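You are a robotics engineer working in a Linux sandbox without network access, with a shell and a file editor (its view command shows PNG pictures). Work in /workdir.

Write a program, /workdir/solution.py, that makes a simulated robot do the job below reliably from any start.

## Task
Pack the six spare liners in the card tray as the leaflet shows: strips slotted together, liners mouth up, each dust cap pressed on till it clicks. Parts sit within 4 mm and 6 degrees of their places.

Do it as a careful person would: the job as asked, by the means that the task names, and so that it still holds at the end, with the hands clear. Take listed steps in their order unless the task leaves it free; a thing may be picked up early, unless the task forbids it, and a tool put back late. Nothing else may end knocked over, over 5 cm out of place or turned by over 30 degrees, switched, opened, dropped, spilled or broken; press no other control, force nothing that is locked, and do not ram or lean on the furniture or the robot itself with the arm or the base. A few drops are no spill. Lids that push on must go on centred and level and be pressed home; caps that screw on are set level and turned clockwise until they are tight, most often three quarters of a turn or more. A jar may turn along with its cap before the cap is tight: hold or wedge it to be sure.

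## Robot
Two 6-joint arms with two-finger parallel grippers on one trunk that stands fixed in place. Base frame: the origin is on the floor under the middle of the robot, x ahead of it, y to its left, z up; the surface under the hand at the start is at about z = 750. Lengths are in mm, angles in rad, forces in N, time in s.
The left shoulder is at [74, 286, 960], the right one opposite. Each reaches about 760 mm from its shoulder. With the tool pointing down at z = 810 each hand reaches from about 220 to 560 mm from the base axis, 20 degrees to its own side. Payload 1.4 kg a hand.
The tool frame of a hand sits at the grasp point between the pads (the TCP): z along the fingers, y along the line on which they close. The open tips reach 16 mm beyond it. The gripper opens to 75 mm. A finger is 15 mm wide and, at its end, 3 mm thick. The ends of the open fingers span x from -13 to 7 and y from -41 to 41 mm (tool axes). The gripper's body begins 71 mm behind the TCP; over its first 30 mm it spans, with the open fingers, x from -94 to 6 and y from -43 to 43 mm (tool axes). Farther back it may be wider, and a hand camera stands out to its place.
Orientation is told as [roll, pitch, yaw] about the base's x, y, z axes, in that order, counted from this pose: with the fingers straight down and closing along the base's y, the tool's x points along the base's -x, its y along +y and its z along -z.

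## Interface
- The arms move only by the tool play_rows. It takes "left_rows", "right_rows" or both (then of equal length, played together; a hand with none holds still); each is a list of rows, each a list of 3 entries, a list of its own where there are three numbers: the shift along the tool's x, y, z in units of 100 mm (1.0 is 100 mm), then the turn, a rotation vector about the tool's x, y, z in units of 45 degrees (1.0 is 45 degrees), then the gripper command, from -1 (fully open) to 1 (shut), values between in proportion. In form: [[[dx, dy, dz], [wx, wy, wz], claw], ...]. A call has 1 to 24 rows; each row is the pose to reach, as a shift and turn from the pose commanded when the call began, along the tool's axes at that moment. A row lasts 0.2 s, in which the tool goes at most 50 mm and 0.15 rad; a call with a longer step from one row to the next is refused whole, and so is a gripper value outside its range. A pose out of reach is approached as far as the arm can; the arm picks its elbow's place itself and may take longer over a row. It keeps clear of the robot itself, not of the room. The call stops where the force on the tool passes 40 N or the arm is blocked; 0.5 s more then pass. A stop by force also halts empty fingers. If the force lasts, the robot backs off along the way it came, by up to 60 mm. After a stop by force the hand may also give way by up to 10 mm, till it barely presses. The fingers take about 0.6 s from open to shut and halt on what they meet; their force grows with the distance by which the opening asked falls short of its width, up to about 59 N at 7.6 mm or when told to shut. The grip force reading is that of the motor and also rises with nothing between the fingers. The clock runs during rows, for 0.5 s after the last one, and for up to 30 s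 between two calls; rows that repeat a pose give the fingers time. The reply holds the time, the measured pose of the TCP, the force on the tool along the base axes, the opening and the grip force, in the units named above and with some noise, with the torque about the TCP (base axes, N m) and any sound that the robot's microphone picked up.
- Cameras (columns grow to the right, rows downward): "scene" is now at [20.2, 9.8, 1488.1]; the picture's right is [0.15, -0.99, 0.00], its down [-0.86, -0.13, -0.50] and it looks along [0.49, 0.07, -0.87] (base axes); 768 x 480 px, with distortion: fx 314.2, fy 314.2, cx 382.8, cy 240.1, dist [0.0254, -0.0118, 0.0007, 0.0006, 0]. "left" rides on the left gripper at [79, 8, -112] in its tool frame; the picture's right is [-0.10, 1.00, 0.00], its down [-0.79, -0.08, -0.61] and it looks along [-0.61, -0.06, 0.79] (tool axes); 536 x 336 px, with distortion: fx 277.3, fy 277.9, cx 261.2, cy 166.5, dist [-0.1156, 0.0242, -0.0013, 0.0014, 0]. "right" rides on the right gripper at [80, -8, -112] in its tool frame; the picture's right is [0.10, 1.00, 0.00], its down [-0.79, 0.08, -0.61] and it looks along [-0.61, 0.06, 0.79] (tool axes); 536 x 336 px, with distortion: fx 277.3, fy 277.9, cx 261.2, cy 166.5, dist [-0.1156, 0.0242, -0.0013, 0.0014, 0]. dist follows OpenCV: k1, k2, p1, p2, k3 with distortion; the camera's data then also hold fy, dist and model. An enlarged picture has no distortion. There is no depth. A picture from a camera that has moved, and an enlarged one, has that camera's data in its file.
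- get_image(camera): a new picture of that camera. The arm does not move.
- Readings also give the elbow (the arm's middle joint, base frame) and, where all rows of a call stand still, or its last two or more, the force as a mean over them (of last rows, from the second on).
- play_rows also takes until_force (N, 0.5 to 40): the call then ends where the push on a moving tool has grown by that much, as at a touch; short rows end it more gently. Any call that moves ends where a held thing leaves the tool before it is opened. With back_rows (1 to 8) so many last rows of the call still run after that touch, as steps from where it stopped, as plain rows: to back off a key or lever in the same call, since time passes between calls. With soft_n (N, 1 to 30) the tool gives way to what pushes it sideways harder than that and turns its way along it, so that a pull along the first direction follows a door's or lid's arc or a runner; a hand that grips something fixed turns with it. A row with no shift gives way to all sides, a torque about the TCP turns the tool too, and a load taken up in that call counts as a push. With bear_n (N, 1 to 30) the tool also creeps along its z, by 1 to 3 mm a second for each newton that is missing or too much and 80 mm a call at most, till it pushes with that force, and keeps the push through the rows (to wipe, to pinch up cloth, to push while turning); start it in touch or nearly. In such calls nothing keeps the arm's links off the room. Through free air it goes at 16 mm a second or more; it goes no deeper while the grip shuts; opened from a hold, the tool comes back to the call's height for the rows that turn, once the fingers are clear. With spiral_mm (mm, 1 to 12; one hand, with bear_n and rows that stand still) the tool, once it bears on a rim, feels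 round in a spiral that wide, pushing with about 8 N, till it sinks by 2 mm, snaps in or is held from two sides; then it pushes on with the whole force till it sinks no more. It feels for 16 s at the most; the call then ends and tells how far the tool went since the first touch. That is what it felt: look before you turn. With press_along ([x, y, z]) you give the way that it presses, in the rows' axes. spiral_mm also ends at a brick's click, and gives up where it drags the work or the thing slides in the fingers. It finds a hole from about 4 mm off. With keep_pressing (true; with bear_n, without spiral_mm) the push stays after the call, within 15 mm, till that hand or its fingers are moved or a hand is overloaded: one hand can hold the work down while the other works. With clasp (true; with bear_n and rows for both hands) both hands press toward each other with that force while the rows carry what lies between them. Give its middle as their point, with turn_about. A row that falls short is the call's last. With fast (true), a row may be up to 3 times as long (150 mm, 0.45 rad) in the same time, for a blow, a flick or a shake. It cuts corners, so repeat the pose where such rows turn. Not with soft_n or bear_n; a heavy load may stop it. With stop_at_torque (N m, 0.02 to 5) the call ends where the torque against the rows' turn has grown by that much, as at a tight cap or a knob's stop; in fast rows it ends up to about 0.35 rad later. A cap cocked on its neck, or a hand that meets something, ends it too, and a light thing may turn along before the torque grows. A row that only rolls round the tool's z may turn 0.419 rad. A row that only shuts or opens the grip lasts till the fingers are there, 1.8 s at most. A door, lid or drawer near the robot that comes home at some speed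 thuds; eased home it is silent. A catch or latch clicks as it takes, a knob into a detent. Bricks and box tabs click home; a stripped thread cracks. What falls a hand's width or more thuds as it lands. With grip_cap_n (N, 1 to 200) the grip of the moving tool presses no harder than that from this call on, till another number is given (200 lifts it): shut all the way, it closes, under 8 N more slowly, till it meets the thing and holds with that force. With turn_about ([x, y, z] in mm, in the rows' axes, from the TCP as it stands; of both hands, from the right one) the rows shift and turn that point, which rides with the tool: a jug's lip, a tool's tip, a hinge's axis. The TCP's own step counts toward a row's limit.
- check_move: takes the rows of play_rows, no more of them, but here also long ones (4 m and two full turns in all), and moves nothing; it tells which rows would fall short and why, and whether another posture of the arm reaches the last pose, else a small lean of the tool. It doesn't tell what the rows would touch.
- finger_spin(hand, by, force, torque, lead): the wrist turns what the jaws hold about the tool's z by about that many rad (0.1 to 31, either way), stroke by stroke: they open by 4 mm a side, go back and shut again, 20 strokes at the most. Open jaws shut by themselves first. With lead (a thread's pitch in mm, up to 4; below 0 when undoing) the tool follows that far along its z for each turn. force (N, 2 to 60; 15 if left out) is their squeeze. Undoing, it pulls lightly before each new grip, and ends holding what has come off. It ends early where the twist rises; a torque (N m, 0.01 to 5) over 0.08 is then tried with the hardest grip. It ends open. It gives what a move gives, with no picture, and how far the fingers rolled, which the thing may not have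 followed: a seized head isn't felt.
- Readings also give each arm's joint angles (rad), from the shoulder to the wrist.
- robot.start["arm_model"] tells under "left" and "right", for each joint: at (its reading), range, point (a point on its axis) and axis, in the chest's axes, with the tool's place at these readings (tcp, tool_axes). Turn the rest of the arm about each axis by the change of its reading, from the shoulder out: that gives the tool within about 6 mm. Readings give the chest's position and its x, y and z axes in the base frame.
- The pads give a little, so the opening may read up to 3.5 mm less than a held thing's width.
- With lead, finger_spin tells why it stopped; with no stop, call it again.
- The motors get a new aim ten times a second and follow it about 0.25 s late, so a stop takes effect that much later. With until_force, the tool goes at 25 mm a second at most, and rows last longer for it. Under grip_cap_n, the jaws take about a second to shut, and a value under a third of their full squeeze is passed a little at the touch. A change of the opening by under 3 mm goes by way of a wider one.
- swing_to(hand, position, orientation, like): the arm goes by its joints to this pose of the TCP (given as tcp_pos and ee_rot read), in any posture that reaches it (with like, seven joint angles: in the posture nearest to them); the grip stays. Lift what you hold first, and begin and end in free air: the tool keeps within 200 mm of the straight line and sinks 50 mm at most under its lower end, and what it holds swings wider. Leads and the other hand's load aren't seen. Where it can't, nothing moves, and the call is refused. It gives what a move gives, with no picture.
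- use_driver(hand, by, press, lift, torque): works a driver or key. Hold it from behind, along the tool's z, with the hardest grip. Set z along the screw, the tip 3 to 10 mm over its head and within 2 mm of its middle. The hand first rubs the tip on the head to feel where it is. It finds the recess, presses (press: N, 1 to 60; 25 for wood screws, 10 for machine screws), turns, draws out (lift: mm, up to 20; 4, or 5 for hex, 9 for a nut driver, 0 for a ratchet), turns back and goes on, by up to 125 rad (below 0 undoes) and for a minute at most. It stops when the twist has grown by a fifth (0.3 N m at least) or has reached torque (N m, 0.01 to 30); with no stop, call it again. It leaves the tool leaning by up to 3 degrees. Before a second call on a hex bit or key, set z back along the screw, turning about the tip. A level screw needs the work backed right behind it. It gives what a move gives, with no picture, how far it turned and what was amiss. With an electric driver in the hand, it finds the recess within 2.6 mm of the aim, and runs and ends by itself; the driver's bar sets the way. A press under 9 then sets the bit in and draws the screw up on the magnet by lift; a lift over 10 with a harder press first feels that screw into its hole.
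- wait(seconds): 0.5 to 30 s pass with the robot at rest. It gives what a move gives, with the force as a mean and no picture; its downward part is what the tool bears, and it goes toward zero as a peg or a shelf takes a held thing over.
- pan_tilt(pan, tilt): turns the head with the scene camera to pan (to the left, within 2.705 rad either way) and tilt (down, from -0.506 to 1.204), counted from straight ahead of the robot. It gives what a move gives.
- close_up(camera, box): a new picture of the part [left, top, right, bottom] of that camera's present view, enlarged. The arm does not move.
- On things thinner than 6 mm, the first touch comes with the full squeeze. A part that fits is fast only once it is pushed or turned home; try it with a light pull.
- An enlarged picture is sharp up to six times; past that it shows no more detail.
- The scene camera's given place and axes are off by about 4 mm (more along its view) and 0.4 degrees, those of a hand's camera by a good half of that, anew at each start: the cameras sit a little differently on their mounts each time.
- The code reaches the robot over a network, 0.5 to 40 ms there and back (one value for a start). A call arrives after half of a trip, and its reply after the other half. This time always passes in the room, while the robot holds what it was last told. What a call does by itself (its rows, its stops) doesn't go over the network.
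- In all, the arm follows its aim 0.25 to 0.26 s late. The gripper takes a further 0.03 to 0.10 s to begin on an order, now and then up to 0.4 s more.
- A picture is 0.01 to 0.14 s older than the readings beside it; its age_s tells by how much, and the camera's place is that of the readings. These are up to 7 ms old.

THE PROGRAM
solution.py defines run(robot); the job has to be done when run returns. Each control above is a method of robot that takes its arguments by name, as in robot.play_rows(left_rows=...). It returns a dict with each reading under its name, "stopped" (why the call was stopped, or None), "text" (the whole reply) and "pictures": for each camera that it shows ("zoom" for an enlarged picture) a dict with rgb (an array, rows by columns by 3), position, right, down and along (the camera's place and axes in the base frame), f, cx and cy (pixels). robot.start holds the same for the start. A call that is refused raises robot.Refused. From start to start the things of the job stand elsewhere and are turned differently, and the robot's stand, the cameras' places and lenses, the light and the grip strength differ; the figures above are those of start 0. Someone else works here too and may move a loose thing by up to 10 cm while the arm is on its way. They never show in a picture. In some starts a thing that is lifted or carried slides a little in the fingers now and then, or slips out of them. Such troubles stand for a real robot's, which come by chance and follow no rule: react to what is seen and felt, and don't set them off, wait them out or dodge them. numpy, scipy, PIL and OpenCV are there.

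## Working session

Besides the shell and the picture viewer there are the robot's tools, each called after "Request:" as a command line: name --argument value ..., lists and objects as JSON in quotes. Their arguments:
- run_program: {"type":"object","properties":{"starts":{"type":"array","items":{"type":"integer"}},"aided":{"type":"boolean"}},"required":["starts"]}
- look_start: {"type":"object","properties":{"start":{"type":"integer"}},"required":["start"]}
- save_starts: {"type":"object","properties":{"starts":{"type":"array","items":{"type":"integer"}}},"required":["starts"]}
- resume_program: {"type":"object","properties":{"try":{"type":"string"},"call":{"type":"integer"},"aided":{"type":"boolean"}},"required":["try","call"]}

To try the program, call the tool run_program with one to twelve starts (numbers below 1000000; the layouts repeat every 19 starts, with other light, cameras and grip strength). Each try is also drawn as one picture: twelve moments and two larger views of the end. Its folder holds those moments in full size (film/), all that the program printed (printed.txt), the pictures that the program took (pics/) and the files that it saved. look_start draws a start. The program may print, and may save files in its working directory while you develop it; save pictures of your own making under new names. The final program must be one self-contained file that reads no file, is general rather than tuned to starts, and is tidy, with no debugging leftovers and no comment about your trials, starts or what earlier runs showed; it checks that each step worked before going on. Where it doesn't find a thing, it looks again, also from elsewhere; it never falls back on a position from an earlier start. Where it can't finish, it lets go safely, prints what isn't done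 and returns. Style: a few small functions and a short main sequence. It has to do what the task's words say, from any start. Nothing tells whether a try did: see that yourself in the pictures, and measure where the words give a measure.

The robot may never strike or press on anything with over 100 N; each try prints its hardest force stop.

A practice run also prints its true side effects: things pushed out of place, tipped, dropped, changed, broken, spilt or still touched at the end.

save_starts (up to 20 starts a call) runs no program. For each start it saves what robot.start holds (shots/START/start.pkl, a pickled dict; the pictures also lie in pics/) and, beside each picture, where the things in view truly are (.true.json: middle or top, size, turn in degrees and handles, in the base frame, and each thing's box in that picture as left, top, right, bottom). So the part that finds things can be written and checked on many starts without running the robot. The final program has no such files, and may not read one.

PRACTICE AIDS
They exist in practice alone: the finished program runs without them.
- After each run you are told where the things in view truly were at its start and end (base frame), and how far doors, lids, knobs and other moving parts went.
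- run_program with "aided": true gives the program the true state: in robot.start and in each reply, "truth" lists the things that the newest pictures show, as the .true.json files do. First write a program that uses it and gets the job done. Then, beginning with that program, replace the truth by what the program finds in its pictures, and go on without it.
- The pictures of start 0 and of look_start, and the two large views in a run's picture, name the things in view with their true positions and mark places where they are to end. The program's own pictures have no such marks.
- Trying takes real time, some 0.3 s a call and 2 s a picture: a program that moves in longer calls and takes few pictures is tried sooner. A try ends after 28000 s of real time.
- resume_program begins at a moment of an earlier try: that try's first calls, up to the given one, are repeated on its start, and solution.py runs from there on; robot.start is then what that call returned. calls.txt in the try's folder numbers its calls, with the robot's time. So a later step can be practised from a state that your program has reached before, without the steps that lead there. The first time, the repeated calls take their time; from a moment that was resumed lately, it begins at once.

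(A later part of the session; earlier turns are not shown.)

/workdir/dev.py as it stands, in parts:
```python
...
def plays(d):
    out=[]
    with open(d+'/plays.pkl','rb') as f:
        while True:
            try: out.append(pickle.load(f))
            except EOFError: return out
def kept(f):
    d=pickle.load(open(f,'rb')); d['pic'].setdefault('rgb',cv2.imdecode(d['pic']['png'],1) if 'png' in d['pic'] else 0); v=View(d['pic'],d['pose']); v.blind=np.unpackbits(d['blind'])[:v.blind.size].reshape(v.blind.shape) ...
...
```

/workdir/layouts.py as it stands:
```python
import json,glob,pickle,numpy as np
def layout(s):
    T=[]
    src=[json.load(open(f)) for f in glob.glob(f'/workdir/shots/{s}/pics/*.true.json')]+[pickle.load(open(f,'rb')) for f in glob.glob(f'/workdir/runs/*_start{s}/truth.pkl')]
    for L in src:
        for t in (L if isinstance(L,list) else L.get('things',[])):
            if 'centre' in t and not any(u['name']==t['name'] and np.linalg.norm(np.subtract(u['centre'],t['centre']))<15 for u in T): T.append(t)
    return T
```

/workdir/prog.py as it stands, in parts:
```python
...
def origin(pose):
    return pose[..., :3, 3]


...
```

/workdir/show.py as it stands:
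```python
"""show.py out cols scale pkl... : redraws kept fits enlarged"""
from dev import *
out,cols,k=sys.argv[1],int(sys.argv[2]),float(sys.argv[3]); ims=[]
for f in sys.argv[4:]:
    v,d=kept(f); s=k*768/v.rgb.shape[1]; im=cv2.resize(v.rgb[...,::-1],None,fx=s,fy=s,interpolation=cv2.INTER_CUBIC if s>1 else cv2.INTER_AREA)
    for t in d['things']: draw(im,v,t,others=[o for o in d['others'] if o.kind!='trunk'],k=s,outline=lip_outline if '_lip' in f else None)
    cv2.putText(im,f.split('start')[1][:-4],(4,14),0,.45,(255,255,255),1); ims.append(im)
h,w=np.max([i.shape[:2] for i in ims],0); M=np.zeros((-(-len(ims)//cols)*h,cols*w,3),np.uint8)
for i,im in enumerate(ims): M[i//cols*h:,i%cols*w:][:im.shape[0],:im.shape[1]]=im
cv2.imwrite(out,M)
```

View /workdir/v/a.png

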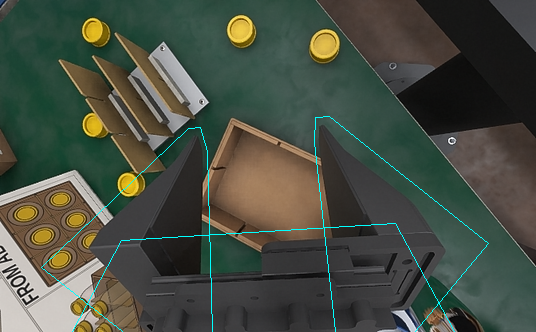

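Request:
run_program --starts '[0,3,13,16]' --aided true

```text
start 0: the program ran to its end; ended at 792 s after 418 calls; force stops 0; side effects: lt short is still touched; picture: runs/026_start0/film.png
truly, at the start (base frame, mm): brown card tray middle [430.0, -77.0, 777.0], turned -62.0 degrees; long card strip middle [560.0, -320.0, 789.0], turned -90.0 degrees; short card strip middle [470.0, -320.0, 789.0], turned -90.0 degrees; short card strip middle [515.0, -320.0, 789.0], turned -90.0 degrees; spare glass liner middle [683.0, 171.0, 812.0], turned 131.0 degrees; spare glass liner middle [544.0, 430.0, 812.0], turned -168.0 degrees; spare glass liner middle [360.0, 129.0, 812.0], turned 77.0 degrees; spare glass liner middle [618.0, 257.0, 812.0], turned -85.0 degrees; spare glass liner middle [359.0, 420.0, 812.0], turned -69.0 degrees; spare glass liner middle [327.0, 286.0, 812.0], turned -132.0 degrees; yellow dust cap middle [520.0, -475.0, 758.0], turned 81.0 degrees; yellow dust cap middle [616.0, -356.0, 758.0], turned -84.0 degrees; yellow dust cap middle [624.0, -239.0, 758.0], turned 176.0 degrees; yellow dust cap middle [319.0, -395.0, 758.0], turned -61.0 degrees; yellow dust cap middle [334.0, -307.0, 758.0], turned -24.0 degrees; yellow dust cap middle [259.0, -210.0, 758.0], turned -65.0 degrees
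truly, at the end (base frame, mm): brown card tray middle [384.0, -102.0, 777.0], turned -61.0 degrees; long card strip middle [384.0, -102.0, 787.0], turned 119.0 degrees; short card strip middle [368.0, -74.0, 787.0], turned 29.0 degrees; short card strip middle [397.0, -131.0, 834.0], turned 30.0 degrees; spare glass liner middle [683.0, 171.0, 812.0], turned 131.0 degrees; spare glass liner middle [544.0, 430.0, 812.0], turned -168.0 degrees; spare glass liner middle [360.0, 129.0, 812.0], turned 77.0 degrees; spare glass liner middle [618.0, 257.0, 812.0], turned -85.0 degrees; spare glass liner middle [359.0, 420.0, 812.0], turned -69.0 degrees; spare glass liner middle [327.0, 286.0, 812.0], turned -132.0 degrees; yellow dust cap middle [520.0, -475.0, 758.0], turned 81.0 degrees; yellow dust cap middle [624.0, -239.0, 758.0], turned 176.0 degrees; yellow dust cap middle [319.0, -395.0, 758.0], turned -61.0 degrees; yellow dust cap middle [334.0, -307.0, 758.0], turned -24.0 degrees; yellow dust cap middle [259.0, -210.0, 758.0], turned -65.0 degrees; leaflet middle [778.0, -107.0, 883.0], turned -85.0 degrees
Setback: the short strip does not find its grooves
Setback: the short strip does not go down to the floor
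Setback: the short strip does not find its grooves
Setback: the short strip does not go down to the floor
Setback: the short strip does not find its grooves
Giving up: the short strip does not find its grooves

start 3: the program ran to its end; ended at 593 s after 318 calls; force stops 0; side effects: lt short is still touched; picture: runs/026_start3/film.png
truly, at the start (base frame, mm): brown card tray middle [446.0, 33.0, 777.0], turned -89.0 degrees; long card strip middle [560.0, -220.0, 789.0], turned -90.0 degrees; short card strip middle [470.0, -220.0, 789.0], turned -90.0 degrees; short card strip middle [515.0, -220.0, 789.0], turned -90.0 degrees; spare glass liner middle [290.0, 510.0, 812.0], turned 161.0 degrees; spare glass liner middle [291.0, 37.0, 812.0], turned 177.0 degrees; spare glass liner middle [302.0, 342.0, 812.0], turned -174.0 degrees; spare glass liner middle [318.0, 224.0, 812.0], turned -145.0 degrees; spare glass liner middle [698.0, 388.0, 812.0], turned -136.0 degrees; spare glass liner middle [586.0, 70.0, 812.0], turned -116.0 degrees; yellow dust cap middle [267.0, -46.0, 758.0], turned -11.0 degrees; yellow dust cap middle [447.0, -374.0, 758.0], turned 19.0 degrees; yellow dust cap middle [333.0, -240.0, 758.0], turned -100.0 degrees; yellow dust cap middle [594.0, -74.0, 758.0], turned -48.0 degrees; yellow dust cap middle [307.0, -124.0, 758.0], turned 64.0 degrees; yellow dust cap middle [316.0, -307.0, 758.0], turned -159.0 degrees
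truly, at the end (base frame, mm): brown card tray middle [424.0, 40.0, 777.0], turned -96.0 degrees; long card strip middle [424.0, 40.0, 787.0], turned -96.0 degrees; short card strip middle [101.0, -632.0, 1133.0], turned 95.0 degrees; short card strip middle [515.0, -220.0, 789.0], turned -90.0 degrees; spare glass liner middle [290.0, 510.0, 812.0], turned 161.0 degrees; spare glass liner middle [291.0, 37.0, 812.0], turned 177.0 degrees; spare glass liner middle [302.0, 342.0, 812.0], turned -174.0 degrees; spare glass liner middle [318.0, 224.0, 812.0], turned -145.0 degrees; spare glass liner middle [698.0, 388.0, 812.0], turned -136.0 degrees; spare glass liner middle [586.0, 70.0, 812.0], turned -116.0 degrees; yellow dust cap middle [267.0, -46.0, 758.0], turned -11.0 degrees; yellow dust cap middle [447.0, -374.0, 758.0], turned 19.0 degrees; yellow dust cap middle [333.0, -240.0, 758.0], turned -100.0 degrees; yellow dust cap middle [594.0, -74.0, 758.0], turned -48.0 degrees; yellow dust cap middle [307.0, -124.0, 758.0], turned 64.0 degrees; yellow dust cap middle [316.0, -307.0, 758.0], turned -159.0 degrees
Setback: the long strip does not go down to the floor
Setback: the short strip does not find its grooves
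Setback: the short strip does not find its grooves
Setback: the short strip does not find its grooves
Setback: no arm can carry the next part
Setback: no arm can carry the next part
Giving up: no arm can carry the next part

start 13: the program ran to its end; ended at 1818 s after 937 calls; force stops 0; side effects: lt cap is still touched; picture: runs/026_start13/film.png
truly, at the start (base frame, mm): brown card tray middle [322.0, 21.0, 777.0], turned 174.0 degrees; long card strip middle [510.0, -220.0, 789.0], turned -90.0 degrees; short card strip middle [420.0, -220.0, 789.0], turned -90.0 degrees; short card strip middle [465.0, -220.0, 789.0], turned -90.0 degrees; spare glass liner middle [281.0, 164.0, 812.0], turned 36.0 degrees; spare glass liner middle [485.0, 542.0, 812.0], turned 121.0 degrees; spare glass liner middle [292.0, 312.0, 812.0], turned -175.0 degrees; spare glass liner middle [553.0, 312.0, 812.0], turned 104.0 degrees; spare glass liner middle [592.0, 438.0, 812.0], turned -161.0 degrees; spare glass liner middle [506.0, 115.0, 812.0], turned 149.0 degrees; yellow dust cap middle [267.0, -301.0, 758.0], turned 10.0 degrees; yellow dust cap middle [480.0, -78.0, 758.0], turned -170.0 degrees; yellow dust cap middle [386.0, -113.0, 758.0], turned 169.0 degrees; yellow dust cap middle [350.0, -415.0, 758.0], turned 166.0 degrees; yellow dust cap middle [343.0, -328.0, 758.0], turned -4.0 degrees; yellow dust cap middle [229.0, -209.0, 758.0], turned -165.0 degrees
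truly, at the end (base frame, mm): brown card tray middle [272.0, -20.0, 777.0], turned 178.0 degrees; long card strip middle [272.0, -20.0, 787.0], turned 178.0 degrees; short card strip middle [304.0, -21.0, 787.0], turned -92.0 degrees; short card strip middle [240.0, -19.0, 787.0], turned -92.0 degrees; spare glass liner middle [207.0, -48.0, 816.0], turned 53.0 degrees; spare glass liner middle [335.0, 13.0, 816.0], turned 59.0 degrees; spare glass liner middle [272.0, 14.0, 816.0], turned -150.0 degrees; spare glass liner middle [211.0, 11.0, 816.0], turned 151.0 degrees; spare glass liner middle [338.0, -54.0, 816.0], turned 139.0 degrees; spare glass liner middle [273.0, -52.0, 816.0], turned 74.0 degrees; yellow dust cap middle [273.0, -52.0, 877.0], turned 7.0 degrees; yellow dust cap middle [338.0, -54.0, 877.0], turned -170.0 degrees; yellow dust cap middle [196.0, -36.0, 920.0], turned 168.0 degrees; yellow dust cap middle [335.0, 13.0, 877.0], turned 162.0 degrees; yellow dust cap middle [272.0, 14.0, 877.0], turned -6.0 degrees; yellow dust cap middle [211.0, 11.0, 877.0], turned 118.0 degrees
Setback: the long strip does not find its grooves
Setback: the long strip does not find its grooves
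Setback: the long strip does not find its grooves
Setback: the short strip does not find its grooves
Setback: the short strip does not find its grooves
Setback: the liner does not go down to its place
Setback: a liner is not where it was
Setback: a cap does not click on
Setback: a cap does not click on
Setback: a cap is not where it was
Setback: a liner's lip is not in sight
Setback: a cap does not click on
Giving up: a liner's lip is not in sight

start 16: the program ran to its end; ended at 891 s after 427 calls; force stops 0; side effects: lt liner is still touched; picture: runs/026_start16/film.png
truly, at the start (base frame, mm): brown card tray middle [439.0, -92.0, 777.0], turned 2.0 degrees; long card strip middle [560.0, -320.0, 789.0], turned -90.0 degrees; short card strip middle [470.0, -320.0, 789.0], turned -90.0 degrees; short card strip middle [515.0, -320.0, 789.0], turned -90.0 degrees; spare glass liner middle [603.0, 73.0, 812.0], turned -85.0 degrees; spare glass liner middle [454.0, 408.0, 812.0], turned 170.0 degrees; spare glass liner middle [304.0, 185.0, 812.0], turned -159.0 degrees; spare glass liner middle [621.0, 354.0, 812.0], turned -67.0 degrees; spare glass liner middle [317.0, 338.0, 812.0], turned -46.0 degrees; spare glass liner middle [455.0, 36.0, 812.0], turned -161.0 degrees; yellow dust cap middle [481.0, -463.0, 758.0], turned -143.0 degrees; yellow dust cap middle [331.0, -210.0, 758.0], turned -91.0 degrees; yellow dust cap middle [267.0, -177.0, 758.0], turned 53.0 degrees; yellow dust cap middle [305.0, 64.0, 758.0], turned -24.0 degrees; yellow dust cap middle [291.0, -69.0, 758.0], turned 17.0 degrees; yellow dust cap middle [347.0, -498.0, 758.0], turned -146.0 degrees
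truly, at the end (base frame, mm): brown card tray middle [426.0, -104.0, 777.0], turned 4.0 degrees; long card strip middle [426.0, -104.0, 787.0], turned 4.0 degrees; short card strip middle [458.0, -102.0, 787.0], turned 94.0 degrees; short card strip middle [393.0, -106.0, 787.0], turned 94.0 degrees; spare glass liner middle [357.0, -62.0, 881.0], turned 168.0 degrees; spare glass liner middle [489.0, -69.0, 816.0], turned 146.0 degrees; spare glass liner middle [361.0, -140.0, 816.0], turned 56.0 degrees; spare glass liner middle [492.0, -131.0, 816.0], turned -123.0 degrees; spare glass liner middle [421.0, -69.0, 816.0], turned -44.0 degrees; spare glass liner middle [425.0, -133.0, 816.0], turned 158.0 degrees; yellow dust cap middle [481.0, -463.0, 758.0], turned -143.0 degrees; yellow dust cap middle [331.0, -210.0, 758.0], turned -91.0 degrees; yellow dust cap middle [267.0, -177.0, 758.0], turned 53.0 degrees; yellow dust cap middle [305.0, 64.0, 758.0], turned -24.0 degrees; yellow dust cap middle [291.0, -69.0, 758.0], turned 17.0 degrees; yellow dust cap middle [347.0, -498.0, 758.0], turned -146.0 degrees
Setback: the liner slipped out of the fingers
Setback: the left arm stopped in row 9 (left hand): the held thing left the tool; the commanded pose is now the measured one
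Setback: the liner does not sit in the fingers as it did
Setback: the liner does not sit in the fingers as it did
Setback: the liner does not go down to its place
Giving up: the liner does not sit in the fingers as it did
```

```bash
cd /workdir && for s in 0 3; do echo "== $s"; grep -E "^(PLAN|ends|down|SETB|DONE|   !)|near_strip" runs/026_start$s/log.txt | sed -e 's/tilt[0-9]* ->/->/' -e 's/\.0\b//g' | cut -c1-120 | head -48; done
```

```text
== 0
PLAN #60 t143
PLAN #60 t143 right long strip 1.16 [561 -318 756] -> [431 -75 753] pitch [15.3 15.1]
  [020_near_strip] [0.8 0 -0.9 -0.2 0.2 -0.2] 1.00 58 err[0.5 3.4 2] tilt 1/1
ends [0, 0] 0.76 [-0.5 0.2] [35.1 33.4]
ends [1, 0] -3.07 [0 -2.5] [-4.4 7.3]
ends [1, 1] -0.36 [0.2 -0.6] [-13.8 -1.7]
ends [1, 2] -0.58 [-0.5 0] [-19.6 -8.1]
down [0.2 19.8 -0.9 21.2] [2.5 -0.1 0.2]
down [0.1 2 -0.1 2.1] [1.6 0.1 6]
DONE long strip err[0.9 3.8 -19] tilt 0/1
PLAN #98 t225 right short strip 0.75 [471 -318 756] -> [411 -47 753] pitch [19.9 20]
  [031_near_strip] [-3.5 0 -1.2 0 0.4 -0.2] 0.97 64 err[0.7 2.9 0.3] tilt 1/1
ends [0, 0] 3.80 [-0.6 -2] [30 27.6]
ends [1, 0] -0.59 [1.9 3.6] [0.5 10.6]
ends [2, 0] -0.53 [-0.8 -0.4] [-0.5 8.7]
ends [3, 0] 0.98 [1.5 1.5] [0.7 8.6]
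ends [4, 0] -0.59 [-0.1 1.3] [-3.7 4.8]
ends [4, 1] -0.93 [-0.1 -0.2] [-10.3 0.6]
ends [4, 2] -1.31 [0.5 -0.1] [-14.1 -3.9]
down [0.3 23.5 0.7 24.5] [-2.6 -2.5 -0.6]
down [0.1 1.6 0.2 2.6] [0 0 2.8]
DONE short strip err[1.6 1.5 -23] tilt 0/1
PLAN #151 t328 right short strip 0.75 [516 -318 756] -> [435 -113 753] pitch [19.9 20]
  [045_near_strip] [-2.4 0.1 -1.2 0 0.7 -0.2] 0.96 64 err[0 2 -0.1] tilt 1/2
ends [0, 0] 1.79 [-3.1 -3.9] [34 32.6]
ends [1, 0] 0.28 [0.9 1.7] [-1.3 8.6]
ends [2, 0] 0.10 [-0.8 -0.5] [-1 9.4]
ends [3, 0] -1.31 [0.6 -0.3] [-2 9.1]
ends [4, 0] -0.34 [-0.1 1.5] [-2.7 7.1]
SETBACK #200 t415 the short strip does not find its grooves @ put_strip find_grooves
PLAN #209 t424 right short strip 0.00 [47 0 47] -> [433 -117 753] pitch [179.2 19.5]
  [056_near_strip] [-0.1 0 -0.1 -0.1 -0.1 0] 0.93 62 err[1.7 0.1 0] tilt 0/0
ends [0, 0] 5.12 [1.8 1.9] [31.6 29]
ends [1, 0] 0.40 [0.5 -0.3] [-3 7.1]
ends [2, 0] -0.20 [-0.4 0.3] [-3.6 5.8]
ends [2, 1] -1.01 [-0.2 0] [-15.1 -4.5]
down [-1.1 21.3 -1.1 22.6] [-3.6 -1.6 -0.8]
down [-0.3 2.1 0.1 3.4] [0.1 0.3 4.5]
down [-0.3 1.9 0.1 3.1] [-1.7 -0.7 5.6]
down [-0.2 2.4 0.4 3.6] [-0.5 -0.7 5.6]
SETBACK #239 t479 the short strip does not go down to the floor @ put_strip
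PLAN #250 t492 right short strip 0.00 [47 0 47] -> [428 -120 753] pitch [179.2 19.6]
  [070_near_strip] [0.3 0 0.3 0 0 0] 0.96 64 err[1.7 0.3 0.4] tilt 1/1
ends [0, 0] 1.35 [-0.4 -0.2] [31.7 31]
ends [1, 0] 0.21 [0.5 0.6] [-2.8 7.1]
ends [2, 0] 1.08 [-0.9 -1] [-0.3 9.1]
ends [3, 0] 1.26 [1.4 0.6] [-0.1 8.8]
ends [4, 0] -0.05 [-0.4 1.8] [-3.1 5.6]
== 3
PLAN #64 t160
PLAN #64 t160 right long strip 0.48 [556 -217 756] -> [442 36 753] pitch [30.1 30.2]
  [020_near_strip] [-1.8 0.2 -3.4 0 0 0] 0.91 68 err[-5.7 3.5 0.8] tilt 1/1
ends [0, 0] -0.75 [0.3 0.1] [33.6 32.2]
ends [1, 0] 0.76 [0.2 -0.6] [-1.4 8.4]
ends [2, 0] 1.05 [-1 -4.4] [-1 8.4]
ends [3, 0] 0.36 [0.4 1] [-3.3 5.9]
ends [4, 0] 1.11 [-0.4 -1.6] [-3.7 3.8]
ends [4, 1] 0.43 [-0.4 0.4] [-15.3 -6.7]
down [-0.2 23.4 0.4 25] [1.8 1.4 -0.2]
down [-0.5 2 -0.3 3.4] [0.4 0.7 4.5]
down [0.1 1.7 0.5 3.1] [-0.5 -1 4.8]
down [0.2 2.2 0.7 3.5] [-0.9 -0.4 3.8]
SETBACK #119 t258 the long strip does not go down to the floor @ put_strip
PLAN #130 t272 right long strip 0.00 [29 0 53] -> [432 23 753] pitch [179.2 30.2]
  [036_near_strip] [-0.5 0 -0.7 0 -0.2 0] 0.87 67 err[-6.1 4.2 0] tilt 0/1
ends [0, 0] 0.61 [-3 -3.1] [31.7 29.4]
ends [1, 0] 0.38 [0.1 -0.8] [-5.4 4.3]
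ends [1, 1] -0.33 [0 0.1] [-17.9 -7.9]
down [-1.6 20.4 -1.8 22.6] [-1.5 -1.4 0.3]
down [-1.6 1.6 -1 1.8] [1.5 -0.3 5.5]
DONE long strip err[-6.9 5.6 -21] tilt 0/1
PLAN #155 t321 right short strip 1.00 [466 -217 756] -> [425 53 753] pitch [15.1 15]
  [046_near_strip] [-1.8 6 0.8 0.3 -0.2 0.3] 0.55 24 err[0.3 3.3 2.2] tilt 0/0
ends [0, 0] 1.32 [-0.5 -0.1] [32 31.6]
ends [1, 0] -1.06 [6.9 3.9] [0.1 11.2]
ends [2, 0] 0.78 [0.8 0.7] [2 11]
ends [3, 0] 0.29 [7.3 4.3] [0.4 9]
ends [4, 0] 0.46 [1 -0.2] [1.9 12.2]
SETBACK #206 t406 the short strip does not find its grooves @ put_strip find_grooves
PLAN #215 t416 right short strip 0.83 [-16 -6 64] -> [427 64 753] pitch [179.2 15.3]
  [057_near_strip] [-3.7 -0.5 -9.3 0 0.6 0.2] 0.50 24 err[1.5 3.6 -6.9] tilt 1/0
ends [0, 0] 0.67 [0.1 0.3] [33.5 34.2]
ends [1, 0] -1.30 [-0.7 -1] [2.5 13.6]
ends [2, 0] -1.25 [0.5 -0.4] [2.7 13.6]
ends [3, 0] -1.41 [0.5 0] [2.7 13.4]
ends [4, 0] -1.45 [0.4 1.3] [3 13.4]
SETBACK #248 t485 the short strip does not find its grooves @ put_strip find_grooves
PLAN #257 t494 right short strip 2.14 [-17 -5 74] -> [428 68 753] pitch [179.2 14.6]
  [068_near_strip] [2.3 2 5.3 0.1 -0.2 0.1] 0.60 28 err[2 4.1 -2] tilt 0/1
ends [0, 0] 2.98 [-1 -1.1] [28.8 28.6]
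ends [1, 0] -1.43 [0.4 1] [-2.5 9.1]
ends [2, 0] -1.67 [3.9 2.9] [-2.5 9.4]
ends [3, 0] -0.99 [0.6 0.4] [-2.5 7.4]
ends [4, 0] -0.78 [-1.2 0.4] [-0.4 9]
SETBACK #296 t571 the short strip does not find its grooves @ put_strip find_grooves
SETBACK #306 t584 no arm can carry the next part @ fetch
SETBACK #312 t584 no arm can carry the next part @ fetch
```

```bash
cd /workdir && grep -E "04[2-7]_|found" runs/026_start3/log.txt | cut -c1-120; python3 show.py v/a.png 3 0.7 runs/026_start3/k/0{42,45,46}_*.pkl runs/026_start3/k/0{56,57,60}_*.pkl
```

```text
found [-1.8 -0.2 -3.3 0.1 0.0 0.1]
found [-0.6 0.4 -0.9 0.0 -0.2 0.1]
  [042_see] [1.9 -2.9 -0.3 -0.5 0.0 0.2] 0.78 123 err[-7.1 1.5 -0.5] tilt 0/0
  [043_tray] [-1.2 -0.4 0.7 0.1 -0.2 0.1] 0.97 247 err[-5.5 4.3 0.7] tilt 0/0
  [044_far_tray] [-1.4 -1.4 0.0 -0.4 -0.2 -0.3] 0.94 209 err[-4.4 2.9 0.0] tilt 0/0
  [045_far_strip] [-0.6 0.2 0.3 0.9 -0.1 -0.3] 0.90 137 err[-5.9 3.2 1.7] tilt 1/0
found [-1.8 -0.6 1.1 0.3 -0.2 0.0]
  [046_near_strip] [-1.8 6.0 0.8 0.3 -0.2 0.3] 0.55 24 err[0.3 3.3 2.2] tilt 0/0
  [047_tray] [-1.2 -0.4 1.3 0.1 0.0 0.0] 1.00 247 err[-5.1 3.2 1.3] tilt 0/0
found [-1.5 -4.7 -3.9 -0.4 0.2 -0.1]
found [3.2 -5.3 8.2 -0.1 -0.6 -0.5]
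```

View /workdir/v/a.png

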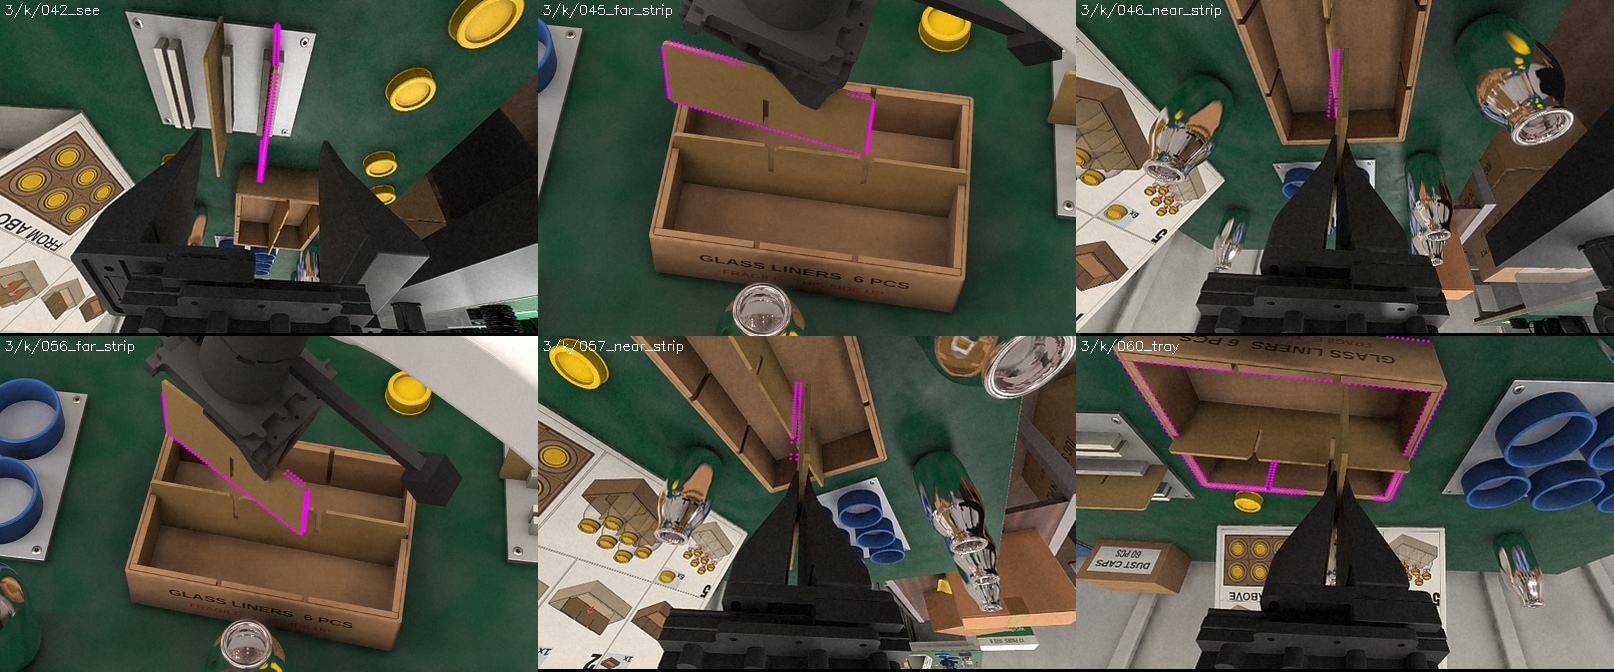

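```bash
cd /workdir && f(){ sed -e 's/tilt[0-9]* ->/->/' -e 's/\.0\b//g' | cut -c1-125; }; awk '/PLAN.*liner/{p=1} p' runs/026_start16/log.txt | grep -vE "^STATE" | f | tail -62
```

```text
gripped 55.70 [0.1 -0.7 1.5]
lifted 55.70 [1.4 0 -3.1] [-0.2 -0.3 -2.7]
   ! 273 stopped in row 9 (left hand): the held thing left the tool; the commanded pose is now the measured one
SETBACK #273 t548 the left arm stopped in row 9 (left hand): the held thing left the tool; the commanded pose is now the meas
  [059_headtray] [-1.2 0.4 0 -0.1 -0.1 -0.2] 0.92 231 err[7.5 -6.2 0] tilt 0/0
fallen (np.float64(1.4776822998235744), np.float64(603), np.float64(99))
  [060_stock] missing [0, 0, 0, -4]
PLAN #282 t556 left liner 0.33 [484 388 750] -> [495 -74 753] pitch [35 35]
  [061_see] [-0.3 -0.8 -0.2 0.3 0 0] 0.80 93 err[9.3 -6.6 -0.7] tilt 0/0
gripped 56.10 [2.8 -2.3 0.1]
lifted 56.10 [-4.7 -1.8 -7] [-0.7 -0.4 -2.3]
  [062_headtray] [0.1 0 0 -0.1 -0.2 0] 0.93 199 err[7.6 -6.2 0] tilt 0/0
  [063_held] [2.1 0.9 -1.5 2.4 1.1 0] 0.56 61 err[9 -10.2 -0.6] tilt 3/2
down [0.8 -1.1 2.5] [-3.5 2.8 -0.6]
DONE liner err[3.6 57.1 -0.5] tilt 0/0
PLAN #306 t607 right liner 0.21 [312 179 750] -> [370 -147 753] pitch [30 30]
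  [064_see] [-0.6 6.5 3 0.5 0.1 0] 0.70 86 err[7.5 0.5 3.4] tilt 0/0
gripped 55.90 [-0.5 -1.2 0.2]
lifted 55.90 [-2.3 -3.7 -12.3] [-0.7 0.2 -2.2]
lifted 55.90 [-0.7 -1.1 -8.7] [-1.6 -3.1 -2.5]
  [065_headtray] [0.4 0 -0.1 -0.1 0 0] 0.87 130 err[8.1 -6.2 -0.1] tilt 0/0
  [066_held] [-1.2 -0.1 1.2 2.1 1 0] 0.66 73 err[7.5 -8 1] tilt 2/1
down [-1.1 -1.3 2.3] [-0.5 0.2 4.6]
DONE liner err[-53.8 -13.6 -0.5] tilt 0/0
PLAN #333 t665 left liner 0.20 [326 332 750] -> [431 -78 753] pitch [30 30]
  [067_see] [0.3 0.2 -0.5 0.1 0 0] 0.82 100 err[9.5 -5.5 0] tilt 0/0
gripped 55.90 [-0.3 -1.2 0.6]
lifted 55.90 [-0.2 -0.1 -0.5] [1.6 2 -3]
  [068_headtray] [-0.1 0 0 -0.1 -0.2 0] 0.93 151 err[7.9 -6.2 0] tilt 0/0
  [069_held] [5.7 -3.1 0 0 -2.9 0] 0.53 57 err[10.4 -8.2 1.4] tilt 3/2
down [1 -1.4 1.3] [-0.4 -1 3.5]
DONE liner err[7 55.2 -0.5] tilt 0/0
  [072_study] 1.13 err[8.5 -3.5 -0.5] tilt 90/90
PLAN #362 t732 left liner 4.44 [603 102 778] -> [366 -82 753] pitch [24.8 75]
  [073_see] [1 1.5 -4.4 0.3 0.2 0.2] 0.58 64 err[6.7 -7.7 -1.6] tilt 90/90
gripped 56.10 [-1.5 -3.8 0.5]
lifted 56.10 [-3.9 0 -14.7] [-0.9 -0.7 -2.1]
lifted 56.10 [-4.7 1.3 -13.1] [0.1 -1.3 -2.3]
lifted 56.10 [-3.4 1.7 -10.9] [-2.3 -0.1 -2.1]
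  [074_headtray] [0.6 0 -0.2 0.1 -0.7 0.1] 0.94 94 err[7.3 -6.3 -0.2] tilt 1/0
  [075_held] [4.7 -1.6 1.4 -0.5 -2.2 0] 0.48 50 err[5.9 -7.3 6.8] tilt 2/2
SETBACK #379 t777 the liner does not sit in the fingers as it did @ put_liner lower check_hold
  [076_headtray] [-0.9 0.1 0 -0.1 -0.2 -0.1] 0.91 176 err[6.7 -6.2 0] tilt 0/0
  [077_stock] missing [0, 0, 0, -4]
PLAN #388 t791 left liner 1.78 [76 0 24] -> [366 -82 753] pitch [179.2 75]
  [078_headtray] [0.4 -0.1 -0.1 0 -0.2 0] 0.92 92 err[7 -6.3 -0.1] tilt 0/0
  [079_held] [4.8 -1.5 -0.8 -1.3 -3.2 0] 0.46 47 err[6.6 -7.2 6.9] tilt 4/2
SETBACK #393 t811 the liner does not sit in the fingers as it did @ put_liner lower check_hold
  [080_headtray] [-0.4 0.1 0 -0.1 -0.2 0] 0.91 172 err[6.7 -6.2 0] tilt 0/0
  [081_stock] missing [0, 0, 0, -4]
PLAN #402 t825 left liner 1.78 [76 0 24] -> [366 -82 753] pitch [179.2 75]
  [082_headtray] [0.9 0 -0.2 0.1 -0.7 0.1] 0.96 96 err[7.3 -6.3 -0.2] tilt 1/0
  [083_held] [5.6 -1.7 1.1 -0.6 -2.4 0] 0.50 52 err[7 -8.1 7.5] tilt 3/2
down [3.4 -5.3 9.2] [-1.5 0.8 4.3]
down [3.6 -5.8 9.1] [-1.9 1.9 2.3]
SETBACK #410 t851 the liner does not go down to its place @ put_liner lower
  [084_headtray] [-0.6 -0.4 0 -0.1 -0.2 0.1] 0.92 178 err[7 -6.6 0] tilt 0/0
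  [085_stock] missing [0, 0, 0, -4]
PLAN #421 t869 left liner 2.26 [73 0 29] -> [366 -82 753] pitch [179.2 72.5]
  [086_headtray] [0.7 0 -0.3 0.1 -0.6 0] 0.90 90 err[7.5 -6.7 -0.3] tilt 1/0
  [087_held] [1.6 -1.6 -1.3 -1.6 -1.8 0] 0.50 52 err[7.9 -8.2 6.6] tilt 0/7
END 427 890.6 126
```

```bash
cd /workdir && f(){ sed -e 's/tilt[0-9]* ->/->/' -e 's/\.0\b//g' | cut -c1-125; }; awk '/PLAN.*liner/{p=1} p' runs/026_start16/log.txt | grep -vE "^STATE" | f | head -24 | tail -12; cat > hd.py <<'EOF'
from dev import *
# usage: hd.py dir first last : prints plays
for p in plays(sys.argv[1]):
    if int(sys.argv[2])<=p['n']<=int(sys.argv[3]): print(p['n'],p['side'][0],p['t'],p['p'],p['F'],p['w'],p['text'][:80])
EOF
python3 hd.py runs/026_start16 268 275;  python3 show.py v/a.png 3 0.7 runs/026_start16/k/0{63,66,69,75}_*.pkl runs/026_start16/k/0{60,73}_*.pkl
```

```text
  [052_see] [0.2 -0.1 0.1 0.1 -0.1 0] 0.74 90 err[9.2 -7.2 0.6] tilt 0/0
gripped 55.70 [-1.4 0.2 1]
lifted 32.20 [-2.9 1.6 -6.9] [6.7 -4 -0.3]
SETBACK #227 t457 the liner slipped out of the fingers @ fetch pick_up
  [053_headtray] [-0.4 0.3 -0.1 -0.1 -0.2 0.1] 0.94 242 err[6.9 -6.6 -0.1] tilt 0/0
fallen (np.float64(1.4835587365829082), np.float64(603), np.float64(99))
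  [054_stock] missing [0, 0, 0, -4]
PLAN #237 t467 right liner 0.19 [464 30 750] -> [436 -143 753] pitch [30 30]
  [055_see] [0.8 0.1 1.4 -0.2 0 0] 0.81 96 err[9.4 -6.1 1.8] tilt 0/0
gripped 55.90 [-0.6 1.5 0.4]
lifted 55.70 [-2.7 -3.9 -12] [-0.5 -0.4 -2.4]
lifted 55.70 [-2.7 -1 -8.7] [-0.3 0.4 -1.8]
268 l 538.6 [450.6, 402.4, 836.9] [-1.9, -1.2, 1.6] 75.0 
269 l 540.3 [452.3, 407.2, 830.9] [-2.0, 0.5, -0.4] 75.0 
270 l 541.8 [454.3, 407.0, 830.9] [0.1, -0.9, 1.1] 55.7 
271 l 545.0 [456.0, 407.0, 873.3] [-0.2, -0.3, -2.7] 55.7 
272 l 546.3 [456.0, 407.3, 874.0] [1.2, -0.6, -3.3] 55.7 
273 l 548.5 [518.8, 300.2, 917.9] [1.8, -0.6, 0.0] 0.0 stopped in row 9 (left hand): the held thing left the tool; the commanded pose i
274 l 550.0 [518.7, 300.9, 917.8] [1.3, 0.0, 0.3] 12.0 
275 r 551.6 [92.9, -587.4, 1150.0] [-0.1, 0.1, -0.1] 74.5 
```

View /workdir/v/a.png

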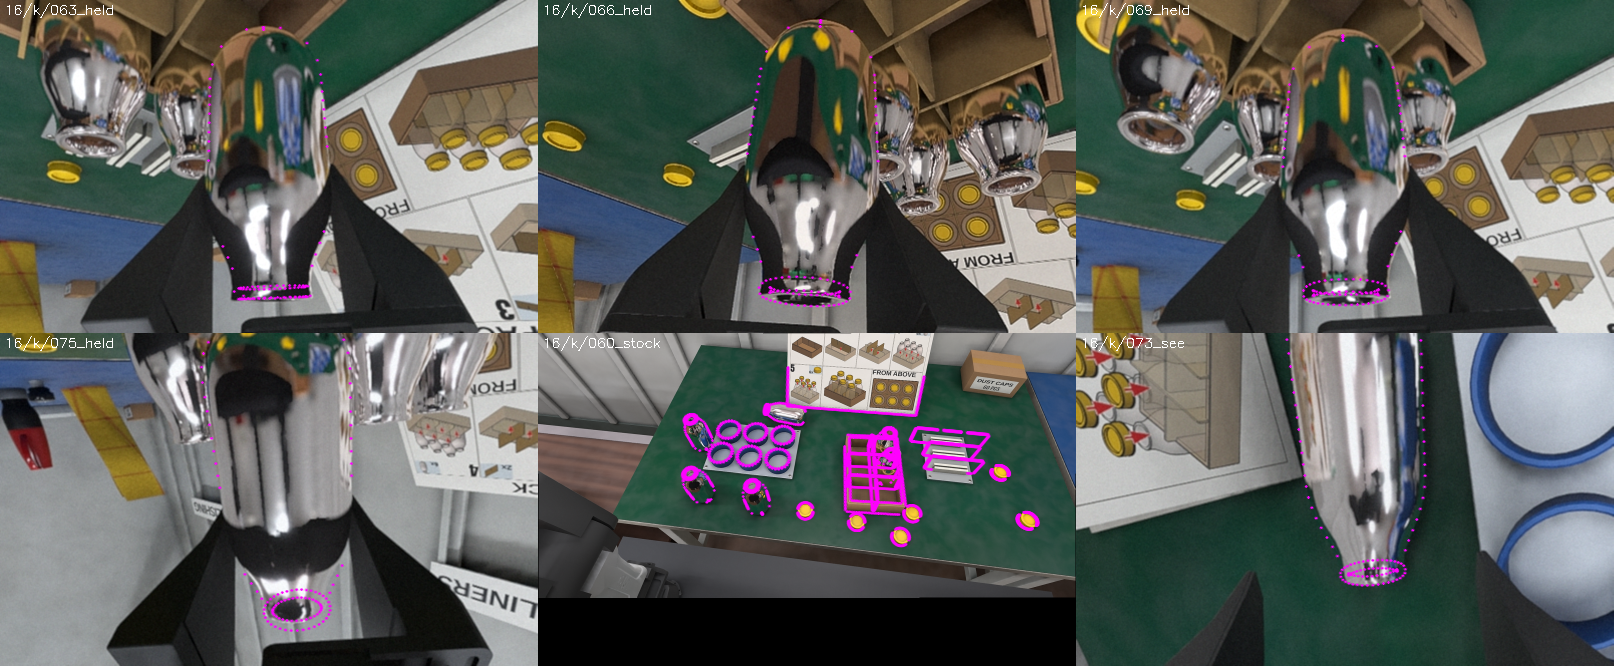

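```bash
cd /workdir && f(){ sed -e 's/tilt[0-9]* ->/->/' -e 's/\.0\b//g' | cut -c1-125; }; awk '/PLAN.* cap/{p=1} p' runs/026_start13/log.txt | grep -vE "^(STATE|gripped|lifted|fallen)|headtray" | f | head -64; grep stock runs/026_start{13,16}/log.txt | cut -c10-; python3 - <<'EOF'
from dev import *
v,d=kept('runs/026_start16/k/060_stock.pkl'); print([origin(t.pose)[:2].round().tolist() for t in d['things'] if t.kind=='cap'])
EOF
```

```text
PLAN #620 t1323 right cap 0.00 [348 -410 750] -> [337 13 870] pitch [10 10]
  [135_see] [-0.6 -8.1 2.3 -0.1 -0.1 0] 0.89 56 err[-2.3 -2.8 1.8] tilt 0/0
  [136_held] [-0.8 -1 2 -1.1 0.2 0] 0.94 45 err[-1.1 4.6 2.8] tilt 1/1
  [137_lip] [-3.2 -0.8 1.6 0.5 -0.2 0] 0.72 52 err[0.9 4 1.1] tilt 1/0
hover [1 -0.3 12.3]
touch [0.3 0.4 10.3] False
  [138_held] [0.3 0.2 -0.8 -1.2 0 0] 0.98 47 err[0.5 2.5 1.3] tilt 1/1
  [139_lip] [-1.4 0.4 1.4 0.4 -0.1 0] 0.81 58 err[2.6 2.5 0.9] tilt 0/0
hover [-0.6 -0.2 12.3]
touch [-0.9 0.1 10.1] False
  [140_held] [0 0 -0.1 -0.3 -0.1 0] 0.91 43 err[-0.1 2.4 1.1] tilt 0/2
  [141_lip] [-1.7 0.4 1.5 0.4 -0.1 0] 0.72 52 err[2.5 2.7 1] tilt 0/0
hover [-0.5 0.3 12.4]
touch [-1.5 0.5 10.1] False
  [142_held] [-0.1 -0.1 0.1 -0.3 -0.1 0] 0.96 45 err[0.5 3 1.6] tilt 0/2
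  [143_lip] [-1.5 0.3 1.5 0.4 -0.2 0] 0.72 52 err[2.5 2.6 1] tilt 0/0
hover [0 0.1 12.1]
touch [0.2 1.1 10] False
SETBACK #659 t1388 a cap does not click on @ put_cap
  [145_stock] missing [0, 0, 0, 0]
PLAN #668 t1397 right cap 0.00 [2 0 18] -> [337 13 870] pitch [179.2 12.8]
  [146_held] [0.2 0.1 0.7 0.1 -0.1 0] 0.98 46 err[-1.5 2.1 2.8] tilt 0/2
  [147_lip] [-2.5 5 1.8 0.4 -0.3 0] 0.71 51 err[0.3 5.9 1.3] tilt 1/0
hover [0.5 -0.7 12.6]
touch [-0.7 0.6 9.9] False
  [148_held] [0 0.2 -0.3 0.1 0.2 0] 1.00 47 err[-0.3 0.5 1.6] tilt 0/1
  [149_lip] [-1.4 3.1 1.4 0.4 -0.2 0] 0.71 51 err[1.3 4 0.9] tilt 0/0
hover [1 1.1 13.4]
touch [1.1 0.9 10.3] False
  [150_held] [-0.2 -0.2 0.3 -0.1 0.2 0] 0.94 44 err[-0.3 0.7 1.6] tilt 0/2
  [151_lip] [-1.2 2.9 1.3 0.3 -0.2 0] 0.72 52 err[1.6 3.8 0.8] tilt 0/0
hover [0.4 0.4 13.1]
touch [0.3 0.8 10.8] False
  [152_held] [0.1 0.2 -0.2 0.4 0 0] 1.00 47 err[-1.5 1.8 2.2] tilt 1/2
  [153_lip] [-2.1 4.1 1.8 0.4 -0.3 0] 0.68 49 err[0.6 3.9 1.3] tilt 0/0
hover [0.1 -0.4 13.3]
touch [0.3 0.6 10.1] False
SETBACK #706 t1456 a cap does not click on @ put_cap
  [155_stock] missing [0, 0, 0, 0]
PLAN #714 t1463 right cap 0.00 [1 0 17] -> [337 13 870] pitch [179.2 12.5]
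  [156_held] [0 0.1 0 0.1 0 0] 0.98 46 err[-1.2 2.5 2.1] tilt 0/1
  [157_lip] [-2.8 4 1.6 0.3 -0.2 0] 0.74 53 err[-0.9 4.2 1.1] tilt 0/0
hover [1.6 1.5 12.8]
touch [-0.9 -0.4 9.9] False
  [158_held] [-0.2 -0.4 0.4 -0.9 0.2 0] 1.00 47 err[0 1.1 2.9] tilt 1/1
  [159_lip] [-0.4 3.6 1.9 0.4 -0.3 0] 0.63 43 err[1.3 4.6 1.4] tilt 1/0
hover [0.2 0.7 12.5]
touch [1.4 1.3 10.3] False
  [160_held] [0.1 0.2 -0.2 0.5 -0.2 0] 0.98 45 err[-1.4 1.4 2.1] tilt 1/2
  [161_lip] [-1.9 3.8 1.4 0.4 -0.4 0] 0.69 50 err[-0.1 3.9 0.9] tilt 1/0
hover [-0.1 -0.6 11.7]
touch [-1.3 -1 2.1] False
   ! 747 heard: snap
press [-2.1 -3.5 -0.8] True
DONE cap err[-7 -10.6 -43] tilt 0/2
PLAN #750 t1519 right cap 0.00 [341 -324 750] -> [272 15 870] pitch [10 10]
  [162_see] [-0.2 -6.6 1.6 -0.1 -0.1 0] 0.89 57 err[-2.2 -2.2 1.1] tilt 0/0
  [163_held] [0.1 0 1.7 -2.9 0 0] 0.76 37 err[-0.8 2.7 2.5] tilt 2/1
  [164_lip] [-1.2 4.8 1.4 0.3 -0.1 0] 0.72 52 err[-1.2 5.7 0.9] tilt 0/0
hover [0 -0.4 13]
touch [-0.1 1.6 11.2] False
  [165_held] [-0.1 0.1 -0.2 -0.3 0 0] 0.76 37 err[0.2 1.5 3.2] tilt 0/2
  [166_lip] [-0.6 4 1 0.1 -0.1 0] 0.69 50 err[-0.6 4.1 0.5] tilt 0/0
hover [-0.7 -0.3 12.8]
start13/log.txt:  [001_stock] missing [0, 0, 0, 0]
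start13/log.txt:  [027_stock] missing [0, 0, 0, 0]
start13/log.txt:  [038_stock] missing [0, 0, 0, 0]
start13/log.txt:  [049_stock] missing [0, 0, 0, 0]
start13/log.txt:  [070_stock] missing [0, 0, 0, 0]
start13/log.txt:  [082_stock] missing [0, 0, 0, 0]
start13/log.txt:  [110_stock] missing [0, 0, 0, 0]
start13/log.txt:  [120_stock] missing [0, 0, 0, 0]
start13/log.txt:  [145_stock] missing [0, 0, 0, 0]
start13/log.txt:  [155_stock] missing [0, 0, 0, 0]
start13/log.txt:  [174_stock] missing [0, 0, 0, 0]
start13/log.txt:  [179_stock] missing [0, 0, 0, 0]
start13/log.txt:  [192_stock] missing [0, 0, 0, 0]
start16/log.txt:  [001_stock] missing [0, 0, 0, -4]
start16/log.txt:  [054_stock] missing [0, 0, 0, -4]
start16/log.txt:  [060_stock] missing [0, 0, 0, -4]
start16/log.txt:  [077_stock] missing [0, 0, 0, -4]
start16/log.txt:  [081_stock] missing [0, 0, 0, -4]
start16/log.txt:  [085_stock] missing [0, 0, 0, -4]
[[353.0, -504.0], [353.0, -504.0], [353.0, -504.0], [274.0, -182.0], [298.0, -75.0], [337.0, -216.0], [312.0, 58.0], [486.0, -469.0], [486.0, -469.0], [486.0, -469.0]]
```

```bash
cd /workdir && python3 show.py v/a.png 2 1.0 runs/026_start13/k/{148,149,163,164}_*.pkl
```

```text
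(no output)
```

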